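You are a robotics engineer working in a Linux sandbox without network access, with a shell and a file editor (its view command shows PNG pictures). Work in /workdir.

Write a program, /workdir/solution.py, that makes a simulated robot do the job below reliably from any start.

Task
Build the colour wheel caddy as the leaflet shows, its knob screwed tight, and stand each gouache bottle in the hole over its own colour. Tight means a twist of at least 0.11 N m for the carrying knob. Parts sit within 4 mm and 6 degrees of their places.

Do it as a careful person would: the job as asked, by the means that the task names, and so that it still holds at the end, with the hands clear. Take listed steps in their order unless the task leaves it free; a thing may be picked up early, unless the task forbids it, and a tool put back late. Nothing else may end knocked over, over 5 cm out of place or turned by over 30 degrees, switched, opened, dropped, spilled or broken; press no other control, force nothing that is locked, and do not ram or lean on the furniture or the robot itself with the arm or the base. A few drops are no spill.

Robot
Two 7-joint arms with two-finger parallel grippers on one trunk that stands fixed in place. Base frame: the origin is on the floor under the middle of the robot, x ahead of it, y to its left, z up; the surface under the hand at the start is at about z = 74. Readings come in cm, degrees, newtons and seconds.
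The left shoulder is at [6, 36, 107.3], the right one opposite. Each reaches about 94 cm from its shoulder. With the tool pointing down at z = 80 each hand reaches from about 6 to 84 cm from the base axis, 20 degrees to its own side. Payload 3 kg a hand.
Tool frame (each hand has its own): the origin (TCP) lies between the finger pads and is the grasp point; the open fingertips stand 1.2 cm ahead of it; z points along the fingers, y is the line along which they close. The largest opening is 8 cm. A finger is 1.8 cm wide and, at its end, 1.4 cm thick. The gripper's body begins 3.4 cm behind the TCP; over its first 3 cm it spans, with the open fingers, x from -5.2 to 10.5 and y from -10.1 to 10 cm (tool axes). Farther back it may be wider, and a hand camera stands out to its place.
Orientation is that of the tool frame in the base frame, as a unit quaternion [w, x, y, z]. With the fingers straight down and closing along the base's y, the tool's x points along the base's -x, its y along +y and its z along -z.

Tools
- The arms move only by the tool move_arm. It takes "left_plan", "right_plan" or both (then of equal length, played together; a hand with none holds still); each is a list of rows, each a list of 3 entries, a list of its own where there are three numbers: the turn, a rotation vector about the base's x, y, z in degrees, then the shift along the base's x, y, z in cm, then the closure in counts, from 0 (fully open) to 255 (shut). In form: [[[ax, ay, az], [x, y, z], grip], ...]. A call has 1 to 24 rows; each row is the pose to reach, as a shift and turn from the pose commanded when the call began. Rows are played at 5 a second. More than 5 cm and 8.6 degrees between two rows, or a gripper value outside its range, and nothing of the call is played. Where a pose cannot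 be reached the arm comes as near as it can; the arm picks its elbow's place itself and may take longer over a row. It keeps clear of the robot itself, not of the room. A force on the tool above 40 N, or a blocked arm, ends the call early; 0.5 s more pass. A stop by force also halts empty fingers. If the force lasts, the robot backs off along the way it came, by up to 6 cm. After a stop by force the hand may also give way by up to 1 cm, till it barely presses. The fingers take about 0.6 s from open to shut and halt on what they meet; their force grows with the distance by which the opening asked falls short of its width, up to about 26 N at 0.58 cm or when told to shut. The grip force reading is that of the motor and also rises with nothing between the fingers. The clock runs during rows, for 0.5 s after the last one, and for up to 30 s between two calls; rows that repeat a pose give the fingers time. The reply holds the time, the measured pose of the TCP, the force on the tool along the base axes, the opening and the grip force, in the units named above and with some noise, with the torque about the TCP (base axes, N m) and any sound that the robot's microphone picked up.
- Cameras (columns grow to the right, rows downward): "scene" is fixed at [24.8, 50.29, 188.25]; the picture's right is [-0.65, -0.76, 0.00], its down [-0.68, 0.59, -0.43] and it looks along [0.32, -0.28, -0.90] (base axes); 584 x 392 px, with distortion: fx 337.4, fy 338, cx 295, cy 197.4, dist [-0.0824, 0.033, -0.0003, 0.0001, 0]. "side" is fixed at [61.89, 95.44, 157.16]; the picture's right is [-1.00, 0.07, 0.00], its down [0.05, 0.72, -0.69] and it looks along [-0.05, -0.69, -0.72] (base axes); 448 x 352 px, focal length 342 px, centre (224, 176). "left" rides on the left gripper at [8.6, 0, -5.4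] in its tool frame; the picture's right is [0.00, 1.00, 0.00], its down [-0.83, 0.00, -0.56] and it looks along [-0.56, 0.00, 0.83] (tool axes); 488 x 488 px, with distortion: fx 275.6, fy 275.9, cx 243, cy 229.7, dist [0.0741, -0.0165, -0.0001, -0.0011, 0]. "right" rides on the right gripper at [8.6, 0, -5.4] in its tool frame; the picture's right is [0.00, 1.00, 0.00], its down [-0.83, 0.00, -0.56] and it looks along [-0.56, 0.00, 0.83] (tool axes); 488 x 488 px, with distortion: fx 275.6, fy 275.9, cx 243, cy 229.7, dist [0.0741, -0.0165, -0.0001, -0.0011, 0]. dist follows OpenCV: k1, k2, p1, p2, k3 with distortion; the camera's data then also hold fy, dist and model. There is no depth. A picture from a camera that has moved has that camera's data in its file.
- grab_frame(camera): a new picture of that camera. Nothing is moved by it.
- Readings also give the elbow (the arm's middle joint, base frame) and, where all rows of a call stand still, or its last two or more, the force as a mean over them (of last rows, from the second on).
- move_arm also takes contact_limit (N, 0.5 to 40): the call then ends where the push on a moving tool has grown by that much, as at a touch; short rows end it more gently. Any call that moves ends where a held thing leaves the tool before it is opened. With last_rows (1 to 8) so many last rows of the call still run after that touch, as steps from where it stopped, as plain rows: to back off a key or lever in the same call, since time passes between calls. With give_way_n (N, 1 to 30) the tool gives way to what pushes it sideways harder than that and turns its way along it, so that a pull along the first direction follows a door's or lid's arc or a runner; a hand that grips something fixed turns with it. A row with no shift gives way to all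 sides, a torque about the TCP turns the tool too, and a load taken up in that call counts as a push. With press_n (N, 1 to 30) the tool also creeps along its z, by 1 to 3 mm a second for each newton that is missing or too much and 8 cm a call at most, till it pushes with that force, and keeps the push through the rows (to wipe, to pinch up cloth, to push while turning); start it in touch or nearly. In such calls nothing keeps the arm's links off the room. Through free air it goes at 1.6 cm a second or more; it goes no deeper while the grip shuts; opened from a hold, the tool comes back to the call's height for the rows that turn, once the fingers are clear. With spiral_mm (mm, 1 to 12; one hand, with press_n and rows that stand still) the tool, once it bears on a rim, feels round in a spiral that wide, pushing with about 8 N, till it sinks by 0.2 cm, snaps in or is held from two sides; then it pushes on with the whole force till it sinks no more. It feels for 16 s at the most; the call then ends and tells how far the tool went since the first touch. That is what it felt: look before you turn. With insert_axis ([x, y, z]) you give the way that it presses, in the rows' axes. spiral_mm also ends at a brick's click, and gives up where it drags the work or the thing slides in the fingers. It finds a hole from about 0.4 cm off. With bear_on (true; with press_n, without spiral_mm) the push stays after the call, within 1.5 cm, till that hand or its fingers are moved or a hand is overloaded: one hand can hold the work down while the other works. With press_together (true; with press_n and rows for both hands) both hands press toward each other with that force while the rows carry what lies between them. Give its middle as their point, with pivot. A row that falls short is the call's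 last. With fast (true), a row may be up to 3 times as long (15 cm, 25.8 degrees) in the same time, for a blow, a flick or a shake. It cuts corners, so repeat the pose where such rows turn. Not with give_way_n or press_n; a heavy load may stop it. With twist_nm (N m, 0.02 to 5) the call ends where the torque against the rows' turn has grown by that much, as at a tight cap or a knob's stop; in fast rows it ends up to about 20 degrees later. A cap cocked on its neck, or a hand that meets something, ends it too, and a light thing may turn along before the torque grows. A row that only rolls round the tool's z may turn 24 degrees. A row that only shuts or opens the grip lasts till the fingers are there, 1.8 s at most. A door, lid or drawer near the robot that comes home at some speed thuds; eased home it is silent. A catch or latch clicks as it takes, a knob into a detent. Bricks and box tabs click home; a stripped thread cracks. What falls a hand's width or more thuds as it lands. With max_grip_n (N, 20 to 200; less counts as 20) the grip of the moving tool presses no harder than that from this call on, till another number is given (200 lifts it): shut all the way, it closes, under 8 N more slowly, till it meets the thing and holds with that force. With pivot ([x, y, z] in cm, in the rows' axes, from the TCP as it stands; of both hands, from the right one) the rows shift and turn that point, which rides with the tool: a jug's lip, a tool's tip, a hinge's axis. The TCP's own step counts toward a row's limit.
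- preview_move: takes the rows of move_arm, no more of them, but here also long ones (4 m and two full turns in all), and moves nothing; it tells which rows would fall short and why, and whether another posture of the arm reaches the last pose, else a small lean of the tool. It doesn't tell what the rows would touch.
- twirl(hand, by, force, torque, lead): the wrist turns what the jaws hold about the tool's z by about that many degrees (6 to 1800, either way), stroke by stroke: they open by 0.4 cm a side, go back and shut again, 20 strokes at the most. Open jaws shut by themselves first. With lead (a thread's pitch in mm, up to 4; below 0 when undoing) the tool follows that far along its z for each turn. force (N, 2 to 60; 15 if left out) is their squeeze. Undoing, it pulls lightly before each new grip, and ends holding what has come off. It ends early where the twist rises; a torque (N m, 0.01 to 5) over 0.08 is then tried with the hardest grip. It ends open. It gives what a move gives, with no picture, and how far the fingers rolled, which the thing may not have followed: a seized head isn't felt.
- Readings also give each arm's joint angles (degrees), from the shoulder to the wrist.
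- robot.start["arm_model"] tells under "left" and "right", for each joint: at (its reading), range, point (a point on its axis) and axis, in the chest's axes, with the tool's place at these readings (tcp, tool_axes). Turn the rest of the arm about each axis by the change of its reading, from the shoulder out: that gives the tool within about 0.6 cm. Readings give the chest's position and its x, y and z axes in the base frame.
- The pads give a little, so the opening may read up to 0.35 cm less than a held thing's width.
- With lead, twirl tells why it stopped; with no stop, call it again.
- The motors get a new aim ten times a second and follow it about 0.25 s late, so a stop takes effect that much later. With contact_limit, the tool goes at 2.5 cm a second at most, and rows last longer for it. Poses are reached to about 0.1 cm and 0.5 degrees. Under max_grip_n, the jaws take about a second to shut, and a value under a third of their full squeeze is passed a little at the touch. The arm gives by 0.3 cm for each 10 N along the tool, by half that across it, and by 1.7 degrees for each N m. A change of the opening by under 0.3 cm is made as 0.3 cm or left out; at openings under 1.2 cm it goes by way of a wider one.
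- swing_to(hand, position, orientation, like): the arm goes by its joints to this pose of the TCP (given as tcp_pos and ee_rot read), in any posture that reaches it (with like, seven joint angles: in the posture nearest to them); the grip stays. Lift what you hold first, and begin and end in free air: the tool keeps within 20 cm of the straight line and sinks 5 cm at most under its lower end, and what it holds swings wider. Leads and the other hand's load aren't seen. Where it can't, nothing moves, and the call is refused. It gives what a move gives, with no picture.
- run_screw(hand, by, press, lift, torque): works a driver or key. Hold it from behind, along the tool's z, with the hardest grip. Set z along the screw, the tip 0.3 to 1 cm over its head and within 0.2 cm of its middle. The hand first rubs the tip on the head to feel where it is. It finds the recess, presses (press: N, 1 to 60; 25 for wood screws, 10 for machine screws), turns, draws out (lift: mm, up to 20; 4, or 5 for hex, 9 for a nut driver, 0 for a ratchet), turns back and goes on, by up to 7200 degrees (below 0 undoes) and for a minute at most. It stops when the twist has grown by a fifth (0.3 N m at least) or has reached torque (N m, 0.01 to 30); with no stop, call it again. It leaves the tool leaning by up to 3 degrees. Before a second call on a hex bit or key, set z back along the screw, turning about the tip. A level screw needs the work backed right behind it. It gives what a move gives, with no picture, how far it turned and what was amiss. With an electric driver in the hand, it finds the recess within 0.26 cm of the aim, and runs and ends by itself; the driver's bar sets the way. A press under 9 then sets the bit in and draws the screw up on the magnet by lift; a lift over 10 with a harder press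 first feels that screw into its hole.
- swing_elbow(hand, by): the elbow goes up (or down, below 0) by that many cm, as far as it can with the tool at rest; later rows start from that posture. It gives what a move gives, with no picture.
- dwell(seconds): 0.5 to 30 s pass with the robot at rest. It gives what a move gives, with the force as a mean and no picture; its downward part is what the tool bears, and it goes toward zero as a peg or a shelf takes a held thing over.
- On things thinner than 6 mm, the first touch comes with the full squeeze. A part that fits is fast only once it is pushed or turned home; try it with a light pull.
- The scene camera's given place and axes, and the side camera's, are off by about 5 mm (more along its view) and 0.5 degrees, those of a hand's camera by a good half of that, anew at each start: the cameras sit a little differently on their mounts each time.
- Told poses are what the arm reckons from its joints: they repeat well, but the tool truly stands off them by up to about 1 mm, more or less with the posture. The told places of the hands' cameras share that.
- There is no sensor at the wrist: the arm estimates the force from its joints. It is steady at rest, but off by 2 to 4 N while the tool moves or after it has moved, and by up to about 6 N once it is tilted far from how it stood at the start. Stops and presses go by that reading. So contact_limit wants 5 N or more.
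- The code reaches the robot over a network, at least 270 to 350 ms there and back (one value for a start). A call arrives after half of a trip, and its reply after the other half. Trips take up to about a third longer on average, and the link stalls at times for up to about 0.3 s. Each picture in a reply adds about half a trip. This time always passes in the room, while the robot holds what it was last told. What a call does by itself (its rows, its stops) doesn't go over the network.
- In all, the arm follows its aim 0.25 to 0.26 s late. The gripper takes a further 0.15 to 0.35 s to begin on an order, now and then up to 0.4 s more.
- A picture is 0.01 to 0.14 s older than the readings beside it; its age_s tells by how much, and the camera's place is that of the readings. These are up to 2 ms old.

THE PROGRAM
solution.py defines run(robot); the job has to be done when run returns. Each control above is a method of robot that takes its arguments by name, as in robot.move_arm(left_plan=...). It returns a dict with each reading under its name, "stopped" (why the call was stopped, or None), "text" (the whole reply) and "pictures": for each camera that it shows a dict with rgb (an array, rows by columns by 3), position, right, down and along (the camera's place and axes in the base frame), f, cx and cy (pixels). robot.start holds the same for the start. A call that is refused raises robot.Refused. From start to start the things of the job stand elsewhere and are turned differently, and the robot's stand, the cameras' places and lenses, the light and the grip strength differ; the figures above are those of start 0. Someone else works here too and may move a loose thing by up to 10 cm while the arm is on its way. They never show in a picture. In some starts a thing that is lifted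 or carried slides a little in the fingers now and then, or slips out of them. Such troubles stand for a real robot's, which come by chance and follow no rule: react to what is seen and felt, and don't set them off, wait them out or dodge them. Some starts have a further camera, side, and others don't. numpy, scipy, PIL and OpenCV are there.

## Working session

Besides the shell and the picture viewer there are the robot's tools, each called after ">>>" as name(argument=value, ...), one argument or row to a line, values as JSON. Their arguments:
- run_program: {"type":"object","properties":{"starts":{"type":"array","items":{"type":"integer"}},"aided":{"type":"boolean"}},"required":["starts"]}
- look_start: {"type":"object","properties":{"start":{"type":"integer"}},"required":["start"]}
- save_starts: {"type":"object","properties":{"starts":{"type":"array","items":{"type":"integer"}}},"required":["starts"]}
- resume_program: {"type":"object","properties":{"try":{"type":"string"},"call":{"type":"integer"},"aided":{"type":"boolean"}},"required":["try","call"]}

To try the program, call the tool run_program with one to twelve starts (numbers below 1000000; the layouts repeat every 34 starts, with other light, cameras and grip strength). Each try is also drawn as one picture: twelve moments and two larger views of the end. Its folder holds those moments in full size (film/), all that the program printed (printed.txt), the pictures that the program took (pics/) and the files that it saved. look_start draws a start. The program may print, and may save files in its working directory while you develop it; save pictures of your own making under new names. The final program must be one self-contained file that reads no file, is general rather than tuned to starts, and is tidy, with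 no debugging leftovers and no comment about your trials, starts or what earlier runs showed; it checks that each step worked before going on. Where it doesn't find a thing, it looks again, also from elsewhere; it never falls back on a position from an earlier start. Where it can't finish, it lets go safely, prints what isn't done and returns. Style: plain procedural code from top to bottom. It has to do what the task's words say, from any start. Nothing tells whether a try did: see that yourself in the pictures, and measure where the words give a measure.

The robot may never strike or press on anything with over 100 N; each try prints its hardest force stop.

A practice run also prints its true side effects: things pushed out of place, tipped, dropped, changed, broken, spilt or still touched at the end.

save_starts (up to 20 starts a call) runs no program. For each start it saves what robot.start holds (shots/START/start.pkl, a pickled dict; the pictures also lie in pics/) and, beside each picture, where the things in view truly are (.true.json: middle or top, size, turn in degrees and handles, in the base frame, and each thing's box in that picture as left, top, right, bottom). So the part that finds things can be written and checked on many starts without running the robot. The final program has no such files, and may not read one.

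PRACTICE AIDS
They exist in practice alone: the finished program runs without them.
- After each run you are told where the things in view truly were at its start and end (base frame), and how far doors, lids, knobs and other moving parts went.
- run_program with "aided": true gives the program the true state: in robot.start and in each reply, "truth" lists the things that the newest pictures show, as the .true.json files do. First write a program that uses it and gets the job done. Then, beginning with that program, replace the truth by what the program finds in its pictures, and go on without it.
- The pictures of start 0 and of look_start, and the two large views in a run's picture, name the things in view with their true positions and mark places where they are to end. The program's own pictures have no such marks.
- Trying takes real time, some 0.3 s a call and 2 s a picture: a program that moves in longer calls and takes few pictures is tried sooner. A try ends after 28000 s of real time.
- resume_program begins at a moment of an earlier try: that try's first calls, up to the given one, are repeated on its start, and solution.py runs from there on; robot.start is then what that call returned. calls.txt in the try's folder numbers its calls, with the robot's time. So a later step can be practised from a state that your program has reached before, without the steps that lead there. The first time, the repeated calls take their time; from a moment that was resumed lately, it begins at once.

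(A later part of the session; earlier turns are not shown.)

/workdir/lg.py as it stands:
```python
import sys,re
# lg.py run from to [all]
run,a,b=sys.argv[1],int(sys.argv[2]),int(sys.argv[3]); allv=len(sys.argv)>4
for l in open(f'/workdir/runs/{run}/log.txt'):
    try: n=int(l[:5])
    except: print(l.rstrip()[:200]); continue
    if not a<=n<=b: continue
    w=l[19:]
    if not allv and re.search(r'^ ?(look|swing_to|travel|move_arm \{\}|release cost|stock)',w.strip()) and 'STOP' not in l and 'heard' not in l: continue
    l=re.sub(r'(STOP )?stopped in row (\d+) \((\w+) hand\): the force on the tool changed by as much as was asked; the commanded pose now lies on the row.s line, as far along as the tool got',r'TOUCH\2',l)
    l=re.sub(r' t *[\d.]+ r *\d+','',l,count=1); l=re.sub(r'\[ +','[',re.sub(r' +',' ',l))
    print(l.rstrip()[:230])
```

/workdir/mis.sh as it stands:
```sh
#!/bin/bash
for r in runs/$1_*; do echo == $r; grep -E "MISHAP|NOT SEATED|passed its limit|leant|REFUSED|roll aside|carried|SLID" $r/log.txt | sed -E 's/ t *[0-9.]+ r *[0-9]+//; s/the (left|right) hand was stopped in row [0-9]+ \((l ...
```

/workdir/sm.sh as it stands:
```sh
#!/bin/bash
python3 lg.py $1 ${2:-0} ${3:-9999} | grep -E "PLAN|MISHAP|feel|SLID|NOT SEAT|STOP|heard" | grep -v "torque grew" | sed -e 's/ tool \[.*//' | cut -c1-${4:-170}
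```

```bash
cd /workdir && cat src/f_handle.py | tail -n +331; cat src/g_run.py
```

```text
def set_down(hand, goal):
    """Stand or lay the held thing on the desk."""
    P, R = choose_release(hand, goal)
    travel(hand, P + 5 * UP, R)
    for height in (3, 0.7):
        check_hold(hand)
        P, R = tool_for(hand, goal, R)
        move(hand, P + height * UP, R, 0.4, contact_limit=7)
    press_down(hand, P, R)
    note("touch down", pose(hand)[0] - P)  #D
    held = state["held"]
    thing = dict(held, c=goal["c"], R=goal["R"], moves=held.get("moves", 0) + 1, covered=False, faint=False)
    state["loose"].append(thing)
    let_go(hand, 7)
    follow(thing, [look(hand)], 0.8)


def rolling_poses(thing, way):
    """Tool poses that set the fingers' sides behind a lying thing, and how far under its top they reach."""
    centre = point_on(thing, {"pillar": 2.8, "bottle": 3.4, "knob": 3.6}[thing["kind"]] * UP)
    behind, pitch, spin = (a.ravel() for a in np.meshgrid(np.arange(0, 3.3, 0.4), np.arange(-50, 51, 10), [0, 180]))
    R = np.array([tool_axes(heading(way) + s, p) for p, s in zip(pitch, spin)])
    P = centre - behind[:, None] * way + 6 * UP
    points, room = hand_points(ROLLING_WIDTH)
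    for _ in range(70):
        tips = placed(P - 0.1 * UP, R, points[room < 0.2])
        P[:, 2] -= 0.1 * (np.minimum(solid_distance(tips, solids_of([thing])), tips[..., 2] - ground(tips) - 0.3).min(1) > 0.1)
    return P, R, rim_points(thing)[:, 2].max() - tips[..., 2].min(1)


def rolling_plan(thing, ignored=()):
    """A way to roll a lying thing toward free room or toward the robot, or None."""
    if not 60 < tilt(thing) < 120 or thing.get("rolls", 0) > 7:
        return None
    thing.update(levelled(thing))
    rest, best = [t for t in others(thing) if not any(t is i for i in ignored)], dict(cost=np.inf)
    axis = point_on(thing, np.linspace(0, length(thing["kind"]), 5)[:, None] * UP)
    for way in (thing["R"][:, 1], -thing["R"][:, 1]):
        path = axis + np.arange(9)[:, None, None] * way
        gaps = np.minimum(solid_distance(path, solids_of(rest)), leaflet_distance(path)).min(1)
        steps = ground(path[:, :, None] + np.outer([-3.4, 3.4], way)).max((1, 2)) > ground(path).max(1)
        reach = np.min([norm(flat(path[:, 2] - shoulder(h))) for h in HANDS], axis=0)
        merit = 2 * np.minimum(gaps, 4.5) - np.maximum(reach - 78, 0) - 3 * steps - 0.1 * np.arange(9)
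        merit[np.minimum.accumulate(gaps) < min(gaps[0], 2) - 0.1] = -np.inf
        far = merit.argmax()
        P, R, bite = rolling_poses(thing, way)
        shifts = np.where(bite > 0.8, far + 0.3, min(2 * far, 4))[:, None] * way
        for hand in HANDS * bool(far):
            cost = sum(pose_costs(hand, P + k * shifts, R, ROLLING_WIDTH, rest, 5) for k in (0, 0.5, 1)) / 3 - 4 * np.minimum(bite, 1.6) - merit[far]
            if cost.min() < best["cost"]:
                best = dict(cost=cost.min(), hand=hand, P=P[cost.argmin()], R=R[cost.argmin()], shift=shifts[cost.argmin()], bite=bite[cost.argmin()])
    return best if np.isfinite(best["cost"]) else None


def roll_aside(thing, plan):
    note("PLAN roll aside", thing["kind"], thing.get("paint"), middle(thing), {k: v for k, v in plan.items() if k != "R"}, plan["R"][:, 2])  #D
    hand, P, R, on_top = plan["hand"], plan["P"], plan["R"], plan["bite"] < 0.8
    make_way_for(hand)
    travel(hand, P + 4 * UP, R)
    set_opening(hand, ROLLING_WIDTH)
    move(hand, P - 0.4 * on_top * UP, R, 0.2, contact_limit=6)
    move(hand, pose(hand)[0] + plan["shift"] - 0.4 * on_top * UP, R, 0.15, contact_limit=18)
    free_move(hand, pose(hand)[0] + 5 * UP, R, 1)
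    thing.update(c=thing["c"] + flat(pose(hand)[0] - P) / (1 + on_top), inspected=False, rolls=thing.get("rolls", 0) + 1)
    return True


def put_aside(hand):
    """Get the held thing safely onto the desk, in whatever way it can be."""
    held = state["held"]
    spots = free_spots(in_room(held, *pose(hand)))
    on_desk = abs(held["home"]["c"][2] - state["desk"]) < 1.5
    goals = [held["home"]] * bool(is_upright(held["home"]) and on_desk)
    if held["kind"] == "plate":
        goals += [make("plate", spot + PLATE_THICK * UP) for spot in spots]
    else:
        goals += [make(held["kind"], spot) for spot in spots] + [laid_at(held["kind"], spot, yaw) for spot in spots for yaw in (0, 180)]
    for goal in goals:
        if np.isfinite(release_costs(hand, goal)[0].min()):
            return set_down(hand, goal)
    P, R = pose(hand)
    for spot in spots[:1]:
        thing = in_room(held, P, R)
        travel(hand, P + spot - flat(middle(thing)) + (9 - rim_points(thing)[:, 2].min()) * UP, R)
    lower_and_let_go(hand)


def lower_and_let_go(hand):
    move(hand, flat(pose(hand)[0]) + state["desk"] * UP, step=0.4, contact_limit=6)
    let_go(hand, 7)


# ---------------------------------------------------------------- fitting the parts

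def aim_for(hand, slot, R):
    """The tool pose that seats the held part, measured anew in one picture."""
    view = check_hold(hand)
    if not measure_caddy([view], [in_room(state["held"], view["P"], view["R"])]):
        raise RuntimeError("the caddy is not where it was")
    goal = seat(slot)
    if slot in HUE:
        hole = point_on(state["plate"], polar(BOTTLE_RING, 45 * list(HUE).index(slot)))
        goal["c"] = goal["c"] + 0.5 * flat(hole - goal["c"])
    return tool_for(hand, goal, R)


def feel_in(hand, P, R, depth, doubt):
    """Lower the held part to a tool pose; where it meets a rim, try the likeliest place that is still untried."""
    places = 0.1 * patch(-3, 3.1, -3, 3.1)
    odds = 1 / (1 + (norm(places) / doubt) ** 2) ** 2
    target = P
    for _ in range(9):
        short = press_down(hand, target, R)
        note("feel", target - P, "at", pose(hand)[0] - P, "tool", flat(pose(hand)[0] - P) @ unit(np.c_[np.cross(R[:, 1], UP), R[:, 1]].T).T, state["reading"][hand + "_wrist_force"])  #D
        if short < depth:
            return True
        odds *= ramp(norm(places - flat(pose(hand)[0] - P)), 0.2 * doubt, 0.9 * doubt) + 0.05
        odds *= 0.4 + 0.6 * ramp(norm(places - flat(target - P)), 0, 0.08)
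        target = P + places[odds.argmax()]
        for height in (0.6, 0.3):
            move(hand, target + (short + height) * UP, R, 0.3)
    return False


def roll(hand, angle, step, **options):
    """Turn the tool clockwise on the spot; tells how far it went."""
    count, before = int(np.ceil(abs(angle) / step)), heading(pose(hand)[1][:, 0])
    rows = [[[0, 0, -angle * k / count], [0, 0, 0], state["grip"][hand]] for k in range(1, count + 1)]
    stopped = rows and command("move_arm", **{hand + "_plan": rows}, **options)["stopped"]
    return (before - heading(pose(hand)[1][:, 0]) + 20) % 360 - 20 if stopped else angle


def wrist_room(hand, way):
    """How far the wrist can still turn clockwise (1) or back (-1), in whole facets of the knob."""
    model = state["arms"][hand]
    way *= np.sign(np.dot(model["axis"][6], model["tool_axes"][2]))
    room = way * (model["range"][6][int(way > 0)] - state["reading"][hand + "_joint angles"][6])
    return np.clip(45 * ((room - 10) // 45), 0, 270)


def screw_stroke(hand):
    """Turn the gripped knob on, pressing so that the base cannot turn along; true once it is tight."""
    stroke = wrist_room(hand, 1)
    turned = roll(hand, stroke, 11.25, press_n=10, twist_nm=KNOB_TWIST)
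    tight = bool(turned < stroke - 18 and roll(hand, 20, 2, press_n=14, twist_nm=KNOB_TWIST) < 16)
    note("stroke", stroke, turned, tight, brief("knob", "base"))  #D
    state["screwing"] = hand, heading(pose(hand)[1][:, 1]) - heading(state["base"]["R"][:, 1])
    return tight


def grip_knob(wind_back):
    """Take the knob on the caddy by the same facets as before; tells with which hand."""
    hand, width = state["screwing"][0], grip_width("knob", KNOB_GRIP)

    def grip_pose():
        yaw = heading(state["base"]["R"][:, 0]) + state["screwing"][1]
        now = heading(pose(hand)[1][:, 1]) - 90
        return point_on(seat("knob"), (KNOB_GRIP + 0.2) * UP), tool_axes(now + wrap(yaw - now, 45))

    make_way_for(hand)
    if norm(flat(pose(hand)[0] - grip_pose()[0])) > 1:
        travel(hand, grip_pose()[0] + 6 * UP, tool_axes(heading(state["base"]["c"] - shoulder(hand))))
    set_opening(hand, width + 1.3)
    roll(hand, -wrist_room(hand, -1) * wind_back, 22.5)
    if not measure_caddy([look(hand)]):
        raise RuntimeError("the caddy is not where it was")
    P, R = grip_pose()
    for rise in (0.3, 0):
        free_move(hand, P + rise * UP, R, 1)
    shut(hand)
    if opening(hand) < width - 0.8:
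        state["built"].remove("knob")
        let_go(hand, 6)
        raise RuntimeError("the knob is not on the caddy")
    return hand


def tighten():
    """Screw the knob down stroke by stroke."""
    for _ in range(12):
        hand = grip_knob(True)
        state["tight"] = screw_stroke(hand)
        if state["tight"]:
            break
    let_go(hand, 6)
    if not state["tight"]:
        raise RuntimeError("the knob is not tight yet")


def grip_rod(shift):
    """Take the base by the top of its rod, in a way that also serves after a shift; tells with which hand."""
    R = np.array([tool_axes(yaw, pitch) for yaw in range(0, 360, 15) for pitch in (0, 15, -15)])
    P = np.tile(point_on(state["base"], ROD_GRIP * UP), (len(R), 1))
    costs = {h: pose_costs(h, P, R, 2.4, all_things(), 7) + pose_costs(h, P + shift, R, 2.4, state["loose"], 7) for h in HANDS}
    hand = min(HANDS, key=lambda h: costs[h].min())
    if not np.isfinite(costs[hand].min()):
        raise RuntimeError("there is no way to take the base")
    R = R[costs[hand].argmin()]
    make_way_for(hand)
    travel(hand, P[0] + 6 * UP, R)
    set_opening(hand, 2.4)
    if not measure_caddy([look(hand)]):
        raise RuntimeError("the caddy is not where it was")
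    for rise in (1.5, 0):
        move(hand, point_on(state["base"], (ROD_GRIP + rise) * UP), R, 0.6, contact_limit=9)
    shut(hand)
    if opening(hand) < 0.25:
        let_go(hand, 6)
        raise RuntimeError("the grip on the base's rod missed")
    return hand


def easier_place():
    """The nearest free place on the board where a hand gets at all of the caddy's holes."""
    here = state["base"]["c"]
    places = here + 5 * patch(-2, 2.1, -2, 2.1)
    ways = here + np.linspace(0.2, 1, 5)[:, None, None] * (places - here) - UP
    room = solid_distance(ways[:, :, None] + polar(11.4 * state["scale"], np.arange(36) * 10.0), solids_of(state["loose"])).min((0, 2))
    level = np.ptp(ground(places[:, None] + polar(11.4 * state["scale"], np.arange(8) * 45.0)), axis=1) == 0
    too_far = np.min([norm(flat(places - shoulder(h))) for h in HANDS], axis=0) - EASY_REACH
    cost = norm(places - here) + 3 * np.maximum(np.maximum(too_far + 1, 16 - leaflet_distance(places)), 0)
    return places[np.where(level & (room > 1.2) | (norm(places - here) < 0.1), cost, np.inf).argmin()]


def carry_caddy(place):
    """Raise the caddy just off the board by its knob or rod, and set it down at a place nearby."""
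    state["carries"] += 1
    hand = grip_knob(False) if state["tight"] else grip_rod(flat(place - state["base"]["c"]))
    state.setdefault("caddy home", state["base"]["c"])
    (P, R), shift = pose(hand), flat(place - state["base"]["c"])
    for target, step in ((P + 0.7 * UP, 0.25), (P + shift + 0.7 * UP, 0.6)):
        if move(hand, target, R, step):
            break
    move(hand, flat(pose(hand)[0]) + P[2] * UP, R, 0.15, contact_limit=20)
    state["base"] = dict(state["base"], c=state["base"]["c"] + flat(pose(hand)[0] - P))
    note("carried", shift, pose(hand)[0] - P)  #D
    let_go(hand, 6)
    check_caddy()


def put_in(hand, slot):
    """Bring the held part over its place in the caddy, lower it home and let go while it bears there."""
    rim, depth = {"pillar": (PEG, 0.3), "plate": (length("base") - PILLAR_BODY, 0.3), "knob": (1.2, 0.85),
                  "bottle": (POCKET_DEPTH + PILLAR_BODY + PLATE_THICK, 0.3)}[kind_of(slot)]
    rim *= state["scale"]
    P, R = choose_release(hand, seat(slot))
    travel(hand, P + (rim + 4) * UP, R)
    for doubt in (0.1, 0.15):
        P, R = aim_for(hand, slot, R)
        for height in (2.2, 1.2):
            move(hand, P + (rim + height) * UP, R, 0.3 * height, contact_limit=8)
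        P, R = aim_for(hand, slot, R)
        for height in (0.75, 0.4):
            move(hand, P + (rim + height) * UP, R, 0.25, contact_limit=8)
        if feel_in(hand, P, R, depth, doubt):
            break
        move(hand, flat(pose(hand)[0]) + (P[2] + rim + 3) * UP, R, 0.5)
    else:
        raise RuntimeError(f"the {kind_of(slot)} does not go in")
    if slot == "knob":
        screw_stroke(hand)
    state["built"].append(slot)
    let_go(hand, 6)
    views = [look(hand)]
    free_move(hand, pose(hand)[0] + 6 * UP)
    views.append(look(hand))
    measure_caddy(views)
    if not check_seat(slot, views):
        raise RuntimeError(f"the {kind_of(slot)} does not sit in its place")


# ---------------------------------------------------------------- the job

def inspect(thing):
    """Look closely at a thing that lies or is in doubt; false if it is not there."""
    views = look_at(middle(thing), 3, height=22)
    dump("inspect", (views, thing))  #D
    if views and not (follow(thing, views) and (thing["kind"] != "pillar" or thing["score"] > 0.45)):
        if thing["kind"] == "pillar":
            state["no pillar"].append(middle(thing))
        forget(thing)
        take_stock(views)
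        return False
    for other in state["loose"]:
        if other is not thing and norm(middle(other) - middle(thing)) < 12 and len(in_sight(other, views)) > 1:
            follow(other, views)
    if thing["kind"] == "bottle":
        beside = on_grid(state["cloth"], point_on(thing, 7 * UP) + polar(3.5, np.arange(8) * 45.0)).max() > state["desk"] + 1
        thing["covered"] = beside or mean_likeness(side_colours(thing, views, others(thing), 5.5, 7), thing["paint"]) < 0.6
    thing["inspected"] = True
    return True


def blockers(thing, planner):
    """The fewest loose things that have to go before a planner finds a plan for a thing."""
    near = sorted((t for t in state["loose"] if t is not thing and t["kind"] != "plate" and norm(middle(t) - middle(thing)) < 32),
                  key=lambda t: -norm(middle(t) - middle(thing)))
    if not planner(thing, near):
        return []
    for other in list(near):
        fewer = [t for t in near if t is not other]
        if fewer and planner(thing, fewer):
            near = fewer
    return near


def choices(wanted):
    """Things with a planner to try on each: the wanted ones, then those in their way, then rolling."""
    for thing, slots in wanted:
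        yield thing, partial(plan_for, slots=slots)
    for thing, slots in wanted:
        for other in blockers(thing, partial(plan_for, slots=slots)):
            yield other, plan_for
            yield from ((t, plan_for) for t in blockers(other, plan_for))
    for thing, _ in wanted:
        yield thing, rolling_plan
        yield from ((t, plan_for) for t in blockers(thing, rolling_plan))


def advance(slots):
    """Make one move, or take one look, that brings one of the slots nearer to being filled."""
    kind = kind_of(slots[0])
    wanted = [(t, [slot for slot in slots if t.get("paint", slot) == slot]) for t in loose(kind)]
    wanted = sorted(((t, own) for t, own in wanted if own), key=lambda pair: (
        len(pair[0].get("tried", ())) // 2, norm(flat(middle(pair[0]) - state["base"]["c"])) > BASE_APOTHEM, not pair[0].get("moves"),
        is_upright(pair[0]) == (kind == "pillar"), pair[0]["score"] < 0.6))
    for thing, planner in choices(wanted):
        if not thing.get("inspected") and (not is_upright(thing) or thing["score"] < 0.6) and not inspect(thing):
            return
        plan = planner(thing)
        if plan:
            return carry_out(thing, plan) if "goal" in plan else roll_aside(thing, plan)
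    for thing in loose(kind) * (kind == "pillar"):
        state["no pillar"].append(middle(thing))
        forget(thing)
    if not lacking(kind):
        raise RuntimeError(f"there is no way to bring the {kind} to its place")
    search()


def carry_out(thing, plan):
    hand, goal = plan["hand"], plan["goal"]
    note("PLAN", thing["kind"], thing.get("paint"), middle(thing), "tilt %.0f" % tilt(thing), hand, plan["hold"], "cost %.1f" % plan["cost"], goal.get("slot"), goal["c"], tilt(goal).round())  #D
    state["doubt"] = middle(thing)
    take(thing, plan)
    state["doubt"] = None
    lift(hand)
    check_hold(hand)
    if "slot" in goal:
        put_in(hand, goal["slot"])
    else:
        set_down(hand, goal)


def recover():
    """After a mishap: free the hand, then see anew how the caddy and the things around the mishap are."""
    hand = max(HANDS, key=lambda h: norm(pose(h)[0] - park_place(h)))
    if is_held(hand):
        put_aside(hand)
    place = pose(hand)[0] if state["doubt"] is None else state["doubt"]
    state["held"], state["doubt"] = None, None
    views = look_at(flat(place) + state["desk"] * UP, 4, height=31)
    views += check_caddy()
    take_stock(views, dropped=True)
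    dump("recover", views)  #D


def build():
    """Work through the leaflet's steps, going back to any part that turns out not to sit."""
    mishaps, troubled, checked = 0, False, 0
    for _ in range(90):
        if checkpoint(state["built"][-1:]):  #D
            return  #D
        done = next((k for k, step in enumerate(STEPS) if not set(step) <= set(state["built"])), len(STEPS))
        try:
            if troubled:
                recover()
                troubled = False
            elif done > 2 and not state["tight"]:
                tighten()
            elif done in (0, 3, 4) and state["carries"] < 4 and norm(easier_place() - state["base"]["c"]) > 1.5:
                carry_caddy(easier_place())
            elif done == len(STEPS) and norm(state.get("caddy home", state["base"]["c"]) - state["base"]["c"]) > 3.2:
                carry_caddy(state["caddy home"])
            elif done in (1, len(STEPS)) and checked != done:
                check_caddy()
                checked = done
            elif done == len(STEPS):
                return
            else:
                checked = min(checked, done)
                advance([slot for slot in STEPS[done] if slot not in state["built"]])
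        except (RuntimeError, state["robot"].Refused) as mishap:
            note("MISHAP", mishap, "at call", DBG["n"], loud=1)  #D
            print("Mishap:", mishap)  #F
            mishaps, troubled = mishaps + 1, True
        if mishaps > MISHAP_LIMIT or state["surveys"] > 8:
            return


def finish():
    """Let go of anything that is still held, and take both hands clear."""
    for hand in sorted(HANDS, key=lambda h: -norm(pose(h)[0] - park_place(h))):
        try:
            if is_held(hand) and state["held"]["hand"] == hand:
                lower_and_let_go(hand)
            park(hand)
        except (RuntimeError, state["robot"].Refused) as mishap:
            print("Mishap:", mishap)


def run(robot):
    state.update(robot=robot, reading=robot.start, held=None, base=None, doubt=None, loose=[], built=[], tight=False, surveys=0, carries=0,
                 desk=DESK_HEIGHT, scale=0.97, cloth=np.zeros(GRID.shape[:2], np.float32),
                 eye={h: np.zeros(6) for h in HANDS}, calibrated={h: False for h in HANDS}, grip={h: 0 for h in HANDS},
                 white={h: np.array([215.0, 195, 170]) for h in HANDS})
    state["no pillar"] = []
    if resume(robot):  #D
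        return build(), finish(), report()  #D
    state.update(arms=robot.start["arm_model"], chest=np.array(robot.start["chest position"]))
    try:
        set_up()
        build()
    except (RuntimeError, robot.Refused) as mishap:
        print("Mishap:", mishap)
    finish()
    missing = [slot for slot in SLOTS if slot not in state["built"]]
    missing += ["the knob's tightening"] * (not state["tight"])
    print("Not done: " + ", ".join(missing) if missing else "The caddy is built and filled.")
    report()  #D
```

```bash
cd /workdir && cat src/e_stock.py; ls runs | tail -20; ./mis.sh 026
```

```text
# ---------------------------------------------------------------- what is where

def kind_of(slot):
    return "bottle" if slot in HUE else slot.split()[0]


def seat(slot):
    """The place of a part in the caddy."""
    if slot in HUE:
        local = polar(BOTTLE_RING, 45 * list(HUE).index(slot)) - POCKET_DEPTH * UP
    elif slot in PILLARS:
        local = polar(PIN_RING, 45 + 90 * PILLARS.index(slot)) - PEG * UP
    else:
        local = (PILLAR_BODY + PLATE_THICK + BOSS * (slot == "knob")) * UP
    return make(kind_of(slot), point_on(state["base"], local), state["base"]["R"], slot=slot)


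def caddy():
    return [state["base"]] + [seat(slot) for slot in state["built"]] if state["base"] else []


def others(thing):
    return [t for t in all_things() if t is not thing and t.get("slot", 0) != thing.get("slot", 1)]


def loose(kind):
    return [t for t in state["loose"] if t["kind"] == kind]


def lacking(kind):
    return sum(kind_of(slot) == kind for slot in SLOTS if slot not in state["built"]) - len(loose(kind))


def forget(thing):
    state["loose"] = [t for t in state["loose"] if t is not thing]


def is_there(thing, views, rest):
    """Whether the views bear out a fitted thing."""
    if thing["kind"] == "bottle" and tilt(thing) > 30:
        paint = max(mean_likeness(side_colours(thing, views, rest, *band), thing["paint"]) for band in ((0.3, 0.9), (4.6, 6.8)))
        return thing["score"] > 0.33 and paint > 0.4
    if thing["kind"] == "pillar":
        return thing["score"] > 0.36 and solid_distance(middle(thing)[None], solids_of(rest))[0] > 0.3
    return thing["score"] > 0.42


def in_sight(thing, views):
    ends = point_on(thing, [[0, 0, 0.3], [0, 0, length(thing["kind"]) / 2], [0, 0, length(thing["kind"])]])
    solids = solids_of(others(thing))
    return [v for v in views if sees(v, ends, solids).sum() > 1 and norm(camera(v)[0] - ends[1]) < 48]


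def laid_flat(thing):
    """A pillar or bottle that seems to lie on the ground, put exactly there."""
    centre, radius = middle(thing), state["scale"] * max(r for _, _, r in STACK[thing["kind"]])
    if thing["kind"] == "knob" or abs(tilt(thing) - 90) > 3 or abs(centre[2] - ground(centre) - radius) > 0.25:
        return thing
    R = turn_onto(thing["R"][:, 2], flat(thing["R"][:, 2]))
    return dict(thing, c=flat(centre) + (ground(centre) + radius) * UP + R @ (thing["c"] - centre), R=R @ thing["R"])


def follow(thing, views, slack=0.6):
    """Bring a loose thing's pose up to date; false if it is no longer there."""
    rest = others(thing)
    again = refine(thing, views, rest, slack)
    again = polish(again, views, rest) if len(views) > 2 else again
    if not is_there(again, views, rest) and tilt(thing) > 30:
        across = unit(np.cross(thing["R"][:, 2], UP))
        seeds = [dict(thing, c=thing["c"] + k * across) for k in (-2.4, -1.2, 1.2, 2.4)]
        again = max((refine(seed, views, rest, 0.9) for seed in seeds), key=lambda t: t["score"])
    note("follow", thing["kind"], thing.get("paint"), middle(again), "moved", middle(again) - middle(thing), "tilt %.1f score %.2f" % (tilt(again), again["score"]), truth_error(again))  #D
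    if is_there(again, views, rest):
        thing.update(laid_flat(again))
    return is_there(again, views, rest)


def name_bottles():
    """Give each loose bottle one of the paints that are still to be placed."""
    bottles, paints = loose("bottle"), [p for p in HUE if p not in state["built"]]
    misfit = np.array([[wrap(b["hue"] - HUE[p]) ** 2 for p in paints] for b in bottles]).reshape(len(bottles), len(paints))
    named = {i: paints[k] for i, k in zip(*linear_sum_assignment(misfit)) if misfit[i, k] < 26 ** 2}
    for i, bottle in enumerate(bottles):
        bottle["paint"] = named.get(i)
        if i not in named:
            forget(bottle)


def add_bottles(bottles, views):
    for bottle in bottles:
        state["loose"].append(dict(bottle, hue=bottle_hue(bottle, views, all_things())))
    name_bottles()


def caddy_floor():
    """The top of what is built, as a floor that a dropped part may lie on."""
    top = seat("plate") if "plate" in state["built"] else state["base"]
    return np.where(norm(flat(GRID - top["c"])) < BASE_APOTHEM, top["c"][2], np.inf)


def find_lacking(views, floors):
    for floor in floors:
        if lacking("plate"):
            state["loose"] += find_plate(views, all_things(), floor)
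        if lacking("bottle"):
            add_bottles(find_standing_bottles(views, all_things(), floor), views)
        for paint in HUE:
            known = [b["paint"] for b in loose("bottle")] + state["built"]
            alike = ("red", "orange") if paint in ("red", "orange") else (paint,)
            if any(p not in known for p in alike):
                add_bottles(find_lying_bottle(views, all_things(), floor, paint), views)
        if lacking("knob"):
            state["loose"] += find_knob(views, all_things(), floor)
    if lacking("pillar"):
        found = sorted((p for floor in floors for p in find_pillars(views, all_things(), floor)), key=lambda p: -p["score"])
        note("pillar scores", [(middle(p)[:2].round(), round(tilt(p)), round(p["score"], 2)) for p in found[:7]])  #D
        found = [p for p in found if p["score"] > 0.48 - 0.04 * state["surveys"] and is_there(p, views, all_things())
                 and all(norm(middle(p) - place) > 1 for place in state["no pillar"])]
        state["loose"] += found[:lacking("pillar")]


def take_stock(views, dropped=False):
    """Check the known loose things against the views, and search the views for those that lack."""
    for thing in list(state["loose"]):
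        if len(in_sight(thing, views)) > 1 and not follow(thing, views):
            forget(thing)
    if dropped and views:
        find_in_seats(views)
    if views:
        find_lacking(views, [desk_floor()] + [caddy_floor()] * dropped)
    for thing in state["loose"]:  #D
        note("stock", thing["kind"], thing.get("paint"), "%.0f" % (thing.get("hue") or 0), middle(thing), "tilt %.0f score %.2f" % (tilt(thing), thing["score"]), truth_error(thing))  #D


def sweep(hand, places, yaw, pitch):
    """Pictures from those of some places over the desk that the hand can get to."""
    R = tool_axes(yaw, pitch)
    P = np.array([[x, y, state["desk"] + 29] for x, y in places], float)
    views, fine = [], np.isfinite(pose_costs(hand, P, np.tile(R, (len(P), 1, 1)), 8, all_things()))
    make_way_for(hand)
    widen(hand)
    for place in P[fine]:
        travel(hand, place, R)
        views.append(look(hand))
    return views


def survey(turned=0):
    """Pictures of the whole desk, taken along the board; each round looks from other places."""
    board, views = state["board"], []
    shift = (0, 7, -6)[turned % 3]
    for hand in HANDS:
        columns = [c for c in np.arange(-52, 53, 17) + shift if (point_on(board, [0, c, 0])[1] > 2) == (hand == "left")]
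        rows = [(v + shift / 2, u) for k, u in enumerate(columns) for v in (-27, -9, 8)[::1 - 2 * (k % 2)]]
        places = [(board["c"] + board["R"] @ [v, u, 0])[:2] for v, u in rows]
        if places:
            views += sweep(hand, places, (0, -25, 25)[turned % 3] * SIDE[hand], 5)
    return views


def set_up():
    """Find the base and the furniture, calibrate both hand cameras and take stock of the parts."""
    views = sweep("left", [(46, 42), (66, 42), (66, 18), (48, 10)], 0, 10)
    views += sweep("right", [(48, -10), (66, -6), (66, -30), (46, -30)], 0, 10)
    base = find_base(views)
    if not base:
        views += sweep("right", [(58, -18), (56, 4)], 25, 0) + sweep("left", [(56, 30), (58, 6)], -25, 0)
        base = find_base(views)
    if not base:
        raise RuntimeError("the base was not found")
    for hand in HANDS:
        state["base"] = base
        own = [v for v in views if v["hand"] == hand] + look_at(base["c"], 5, [hand], 26)
        base = calibrate(hand, own, base, hand == HANDS[0])
        note("calibrated", hand, base["c"], "score %.2f" % base["score"], state["eye"][hand], state["scale"], truth_error(base))  #D
        if base["score"] < 0.7:
            raise RuntimeError("the base could not be measured")
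    state["base"], state["desk"] = base, base["c"][2] - BASE_THICK * state["scale"] - BOARD_THICK
    find_furniture(views)
    views += survey()
    find_furniture(views)
    take_stock(views)
    find_cloth(views, all_things())
    dump("survey", views)  #D
    while state["surveys"] < 2 and any(lacking(kind_of(slot)) for slot in SLOTS):
        state["surveys"] += 1
        views += survey(state["surveys"])
        take_stock(views)


def search():
    """Look all over the desk, from new places each time, for a thing that has gone missing."""
    state["surveys"] += 1
    take_stock(survey(state["surveys"]), dropped=True)


def measure_caddy(views, carried=()):
    """Bring the poses of the base and of the plate on it up to date; false if they are not where they were."""
    base, reaches = state["base"], (12, 8, 5, 3, 2, 2)
    if "plate" in state["built"]:
        plate = seat("plate")
        found = fit(plate, views, [0.5, 0.5, 0.15], [0, 0, 4], reaches, solids_of(others(plate) + list(carried)))
        note("plate", found["c"] - plate["c"], "%.2f" % wrap(heading(found["R"][:, 0]) - heading(plate["R"][:, 0])), "score %.2f" % found["score"], found["seen"])  #D
        if found["score"] < 0.55:
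            return False
        seed = dict(base, c=base["c"] + found["c"] - plate["c"], R=found["R"])
        base = fit(seed, views, [0.1, 0.1, 0.03], [0, 0, 1], (4, 3, 2), solids_of(all_things()[1:] + list(carried)))
        base, state["plate"] = base if base["score"] > 0.6 else dict(seed, score=1), found
    else:
        base = fit(base, views, [0.5, 0.5, 0.15], [0, 0, 4], reaches, solids_of(all_things()[1:] + list(carried)))
    note("base", base["c"] - state["base"]["c"], "%.2f" % wrap(heading(base["R"][:, 0]) - heading(state["base"]["R"][:, 0])), "score %.2f" % base["score"], base["seen"], truth_error(base))  #D
    if base["score"] > 0.6:
        state["base"] = base
    return base["score"] > 0.6


def fit_at_seat(slot, views):
    part = seat(slot)
    twist, solids = [3, 3, 3 * (slot == "plate")], solids_of(others(part))
    home = fit(part, views, [0.2, 0.2, 0.1], twist, (5, 3, 2, 2), solids)
    found = best_fit([dict(part, c=part["c"] + rise * UP) for rise in (0, 0.8, 1.6)], views, [0.2, 0.2, 0.4], twist, (7, 5, 3, 2, 2), solids)
    found = home if home["score"] > 0.9 * found["score"] else found
    note("seated?", slot, middle(found) - middle(part), "tilt %.1f score %.2f" % (tilt(found), found["score"]), found["seen"], truth_error(found))  #D
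    return make(part["kind"], found["c"], found["R"], score=found["score"], seen=found["seen"])


def sits(thing, slot):
    off = middle(thing) - middle(seat(slot))
    return norm(flat(off)) < 0.36 and abs(off[2]) < (1.2 if slot == "knob" else 0.36) and tilt(thing) < 5


def check_seat(slot, views):
    """Whether the views show a part at its place; if not, it counts as loose again."""
    found = fit_at_seat(slot, views)
    if found["seen"] < 30 or found["score"] > 0.4 and sits(found, slot):
        return True
    note("NOT SEATED", slot)  #D
    dump("unseated", views)  #D
    state["built"].remove(slot)
    if found["score"] > 0.5:
        state["loose"].append(dict(found, hue=HUE.get(slot)))
        name_bottles()
    return False


def find_in_seats(views):
    """Look for a dropped part in the caddy's open seats; one that fell home counts as built."""
    slots = next((step for step in STEPS[:3] if not set(step) <= set(state["built"])), HUE)
    for slot in [s for s in slots if s not in state["built"]]:
        found = fit_at_seat(slot, views)
        if not lacking(kind_of(slot)) or found["score"] < 0.55 or found["seen"] < 60:
            continue
        if slot in HUE:
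            found["hue"] = bottle_hue(found, views, all_things())
        state["loose"].append(found)
        name_bottles()
        if slot != "knob" and found.get("paint", slot) == slot and sits(found, slot):
            forget(found)
            state["built"].append(slot)


def check_caddy():
    """Look the caddy over: find it again if it was moved, and check the parts that show."""
    views = look_at(state["base"]["c"] + 3 * UP, 3, height=29)
    if not measure_caddy(views):
        views += look_at(state["base"]["c"], 4, height=36)
        state["base"] = find_base(views) or state["base"]
        if not measure_caddy(views) and "plate" in state["built"]:
            check_seat("plate", views)
        if not measure_caddy(views):
            raise RuntimeError("the caddy was not found again")
    fixed = PILLARS * ("plate" in state["built"]) + ("plate", "knob") * state["tight"]
    for slot in [s for s in state["built"] if s not in fixed]:
        check_seat(slot, views)
    return views

025_start19
025_start2
025_start20
025_start26
025_start28
025_start3
025_start33
025_start4
025_start8
025_start9
026_start10
026_start12
026_start19
026_start20
026_start28
026_start33
026_start5
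026_start6
026_start8
026_start9
== runs/026_start10
  88 carried [-2.05  1.   -0.  ] [-1.99  0.96  0.02]
 525 PLAN roll aside bottle red [ 88.25 -35.33  74.7 ] {'cost': (-12.52413855999499), 'hand': 'right', 'P': ([ 90.27, -33.32,  75.5 ]), 'shi
 598 MISHAP the bottle is not where it was
 712 MISHAP the bottle does not go in
 842 MISHAP a bottle nearby may have moved
 926 MISHAP the bottle is not where it was
== runs/026_start12
  94 carried [-2.92 -0.1  -0.  ] [-2.92 -0.11  0.05]
 309 MISHAP the held thing left the tool
 736 hold bottle SLID 0.39 [-0.1   0.01  0.22] turn [ 0.03  1.78 -0.02] score 0.64/0.61 gain 0.18/-0.33 TRUE[teal e[ 0.11 -0.1   0.2 ] tilt 
== runs/026_start19
== runs/026_start20
 519 MISHAP the grip on the bottle missed
== runs/026_start28
 128 MISHAP the right arm's swing was stopped (stopped (right hand): the held thing left the tool
 539 PLAN roll aside bottle green [ 61.82 -50.35  75.4 ] {'cost': (-8.753961538408548), 'hand': 'right', 'P': ([ 61.95, -48.78,  78.2 ]), 's
 553 PLAN roll aside bottle green [ 61.8  -50.34  75.4 ] {'cost': (-8.764852914448808), 'hand': 'right', 'P': ([ 61.93, -48.76,  78.2 ]), 's
 567 PLAN roll aside bottle green [ 61.78 -50.33  75.4 ] {'cost': (-8.760374978466936), 'hand': 'right', 'P': ([ 61.91, -48.76,  78.2 ]), 's
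 581 PLAN roll aside bottle green [ 61.78 -50.35  75.4 ] {'cost': (-8.761564507947988), 'hand': 'right', 'P': ([ 61.92, -48.78,  78.2 ]), 's
 595 PLAN roll aside bottle green [ 61.8  -50.35  75.4 ] {'cost': (-8.770250102380622), 'hand': 'right', 'P': ([ 61.94, -48.77,  78.2 ]), 's
 609 PLAN roll aside bottle green [ 61.78 -50.34  75.4 ] {'cost': (-8.717574394163009), 'hand': 'right', 'P': ([ 61.92, -48.77,  78.2 ]), 's
 623 PLAN roll aside bottle green [ 61.81 -50.32  75.4 ] {'cost': (-8.763078015241701), 'hand': 'right', 'P': ([ 61.95, -48.74,  78.2 ]), 's
 637 PLAN roll aside bottle green [ 61.81 -50.31  75.4 ] {'cost': (-8.73954681883717), 'hand': 'right', 'P': ([ 61.95, -48.74,  78.2 ]), 'sh
== runs/026_start33
  86 carried [-4.93  2.96 -0.  ] [-4.88  3.03  0.01]
 541 MISHAP the held thing left the tool
 609 hold bottle SLID 0.33 [-0.09  0.    0.14] turn [-0.    2.04 -0.08] score 0.68/0.68 gain 0.48/-0.31 TRUE[red e[ 0.07 -0.12  0.2 ] tilt 8
 636 hold bottle SLID 4.29 [ 0.32 -0.    1.91] turn [-0.01 28.31 -0.04] score 0.79/0.70 gain 0.52/-0.46 TRUE[red e[ 0.05 -0.02  0.08] tilt 8
== runs/026_start5
 728 PLAN roll aside bottle pink [ 93.14 -31.44  76.15] {'cost': (-10.184244571382065), 'hand': 'right', 'P': ([ 94.97, -29.66,  77.85]), 's
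== runs/026_start6
 557 MISHAP no clear way for the right hand
== runs/026_start8
  84 carried [-4.    2.08 -0.  ] [-4.04  2.1   0.03]
 183 hold pillar SLID 1.09 [-0.01  0.01  0.99] turn [-0.07 -3.31 -0.05] score 0.79/0.76 gain 0.62/-0.63 TRUE[spacer e[-0.17 -0.37  1.02] til
 241 MISHAP the left arm's swing was stopped (stopped (left hand): the held thing left the tool
 352 hold knob SLID 2.11 [ 1.68  0.05 -1.28] turn [ 0.05 -0.07  0.11] score 0.58/0.41 gain 0.23/-0.22 TRUE[carrying e[-0.19  0.13  0.02] til
 352 MISHAP the knob has shifted too far in the fingers
 396 hold knob SLID 0.78 [-0.57  0.02  0.45] turn [ 0.01 -1.38  0.03] score 0.56/0.33 gain 0.49/-0.17 TRUE[carrying e[ 0.26 -0.22  0.12] til
 579 move_arm {} l [90.96, 5.7, 89.73] F [-0.5, -0.5, -0.6] w 4.19 STOP stopped in row 4 (left hand): the arm was blocked (forearm on someth
 580 MISHAP the left arm touched something
 598 move_arm {} l [91.49, 5.11, 88.65] F [-1.7, -0.8, -0.7] w 4.19 STOP stopped in row 4 (left hand): the arm was blocked (forearm on somet
 599 move_arm {} l [91.46, 5.2, 91.37] F [-1.1, -0.4, -0.6] w 4.19  {'the left forearm leant on something, up to 11 N': '', 'hardest press o
 599 MISHAP the left arm touched something
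 628 MISHAP the bottle is not where it was
 646 move_arm {} l [91.6, 5.28, 88.55] F [-0.1, -1.7, -0.5] w 4.19 STOP stopped in row 4 (left hand): the arm was blocked (forearm on someth
 647 move_arm {} l [91.39, 5.28, 91.13] F [0.0, -1.0, -0.3] w 4.19  {'the left forearm leant on something, up to 15 N': '', 'hardest press o
 647 MISHAP the left arm touched something
 665 MISHAP the bottle is not where it was
== runs/026_start9
 208 MISHAP the held thing left the tool
 230 PLAN roll aside pillar None [65.95 35.65 75.8 ] {'cost': (-7.324456539945955), 'hand': 'left', 'P': ([66.49, 34.58, 77.7 ]), 'shift': (
 328 hold bottle SLID 2.08 [-0.02 -0.02  2.07] turn [ 0.1   0.37 -0.  ] score 0.69/0.60 gain 0.43/-0.25 TRUE[teal e[ 0.05 -0.04  2.02] tilt 
 358 hold knob SLID 0.59 [-0.3  -0.02  0.39] turn [-0.03 -2.04 -0.09] score 0.63/0.31 gain 0.56/-0.20 TRUE[carrying e[ 0.16 -0.05  0.06] til
```

```bash
cd /workdir && ls runs/026_start10 | grep -v "^c_\|^d_"; cat runs/026_start10/printed.txt | tail -20 | cut -c1-600; ./sm.sh 026_start10 400 1100 150 | grep -v feel
```

```text
calls.txt
film
film.png
log.txt
pics
printed.txt
solution.py
The caddy is built and filled.
built 14 calls 1013 real 3884
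 428 PLAN bottle green [83.84 -21.24 78.68] tilt 0 right ((9.0, -30, 0, 1.8), (15)) cost 2.8 green [71.49 18.24 75.1 ] 0.0
 460 PLAN bottle orange [85.49 -6.71 78.57] tilt 0 right ((9.0, -20, 0, 1.8), (15)) cost 5.3 None [46. 0. 73.19] 0.0
 485 PLAN bottle orange [46.09 0.03 77.99] tilt 0 left ((9.0, 0, 0, 1.8), (270)) cost 2.4 orange [80.45 16.38 75.04] 0.0
 525 PLAN roll aside bottle red [88.25 -35.33 74.7 ] {'cost': (-12.52413855999499), 'hand': 'right', 'P': ([90.27, -33.32, 75.5 ]), 'shift': ([-5.18, 
 539 PLAN bottle red [83.71 -36.29 74.7 ] tilt 90 right ((1.3, -90, 0.5, 2.0), (0)) cost 14.9 None [41.23 0. 74.7 ] 90.0
 566 PLAN bottle red [46.06 -0.03 74.7 ] tilt 90 right ((5.9, 75, 0.5, 2.0), (180)) cost 6.1 None [48. -8. 73.19] 0.0
 593 PLAN bottle red [47.95 -7.86 78.06] tilt 0 left ((9.0, 0, 0, 1.8), (270)) cost 3.0 red [81.39 11.56 75.13] 0.0
 598 MISHAP the bottle is not where it was at call 598
 612 PLAN bottle red [47.91 -7.89 78.19] tilt 0 left ((9.0, 0, 0, 1.8), (225)) cost 2.7 red [81.39 11.55 75.1 ] 0.0
 712 MISHAP the bottle does not go in at call 712
 740 PLAN bottle red [47.67 -7.56 78.01] tilt 0 left ((9.0, 0, 0, 1.8), (270)) cost 2.6 red [81.4 11.53 75.11] 0.0
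 770 PLAN bottle teal [66.3 -7.79 78.6 ] tilt 0 left ((9.0, 10, 0, 1.8), (270)) cost 1.6 teal [68.75 14.14 75.14] 0.0
 801 PLAN bottle blue [76.6 -3.51 78.59] tilt 0 left ((9.0, 20, 0, 1.8), (150)) cost 1.5 blue [69.7 9.28 75.12] 0.0
 840 PLAN bottle purple [67.65 -26.15 78.55] tilt 0 right ((9.0, -20, 0, 1.8), (15)) cost 1.7 purple [73.74 6.49 75.12] 0.0
 842 MISHAP a bottle nearby may have moved at call 842
 858 PLAN bottle purple [67.67 -26.14 78.56] tilt 0 right ((9.0, -20, 0, 1.8), (180)) cost 2.3 purple [73.76 6.51 75.11] 0.0
 896 PLAN bottle pink [71.96 -11.3 75.3 ] tilt 90 right ((2.6, 90, 0.5, 2.0), (180)) cost 9.3 None [50.77 -0. 74.7 ] 90.0
 921 PLAN bottle pink [46. 0. 74.7] tilt 90 right ((5.9, 75, 0.5, 2.0), (180)) cost 6.8 None [48. -8. 73.19] 0.0
 926 MISHAP the bottle is not where it was at call 926
 948 PLAN bottle pink [49.15 10.04 74.7 ] tilt 90 left ((5.9, 75, 0.5, 2.0), (180)) cost 6.0 None [46. 10. 73.19] 0.0
 973 PLAN bottle pink [46.19 9.77 78.04] tilt 0 left ((9.55, 10, 0, 1.8), (315)) cost 3.0 pink [78.61 7.43 75.11] 0.0
```

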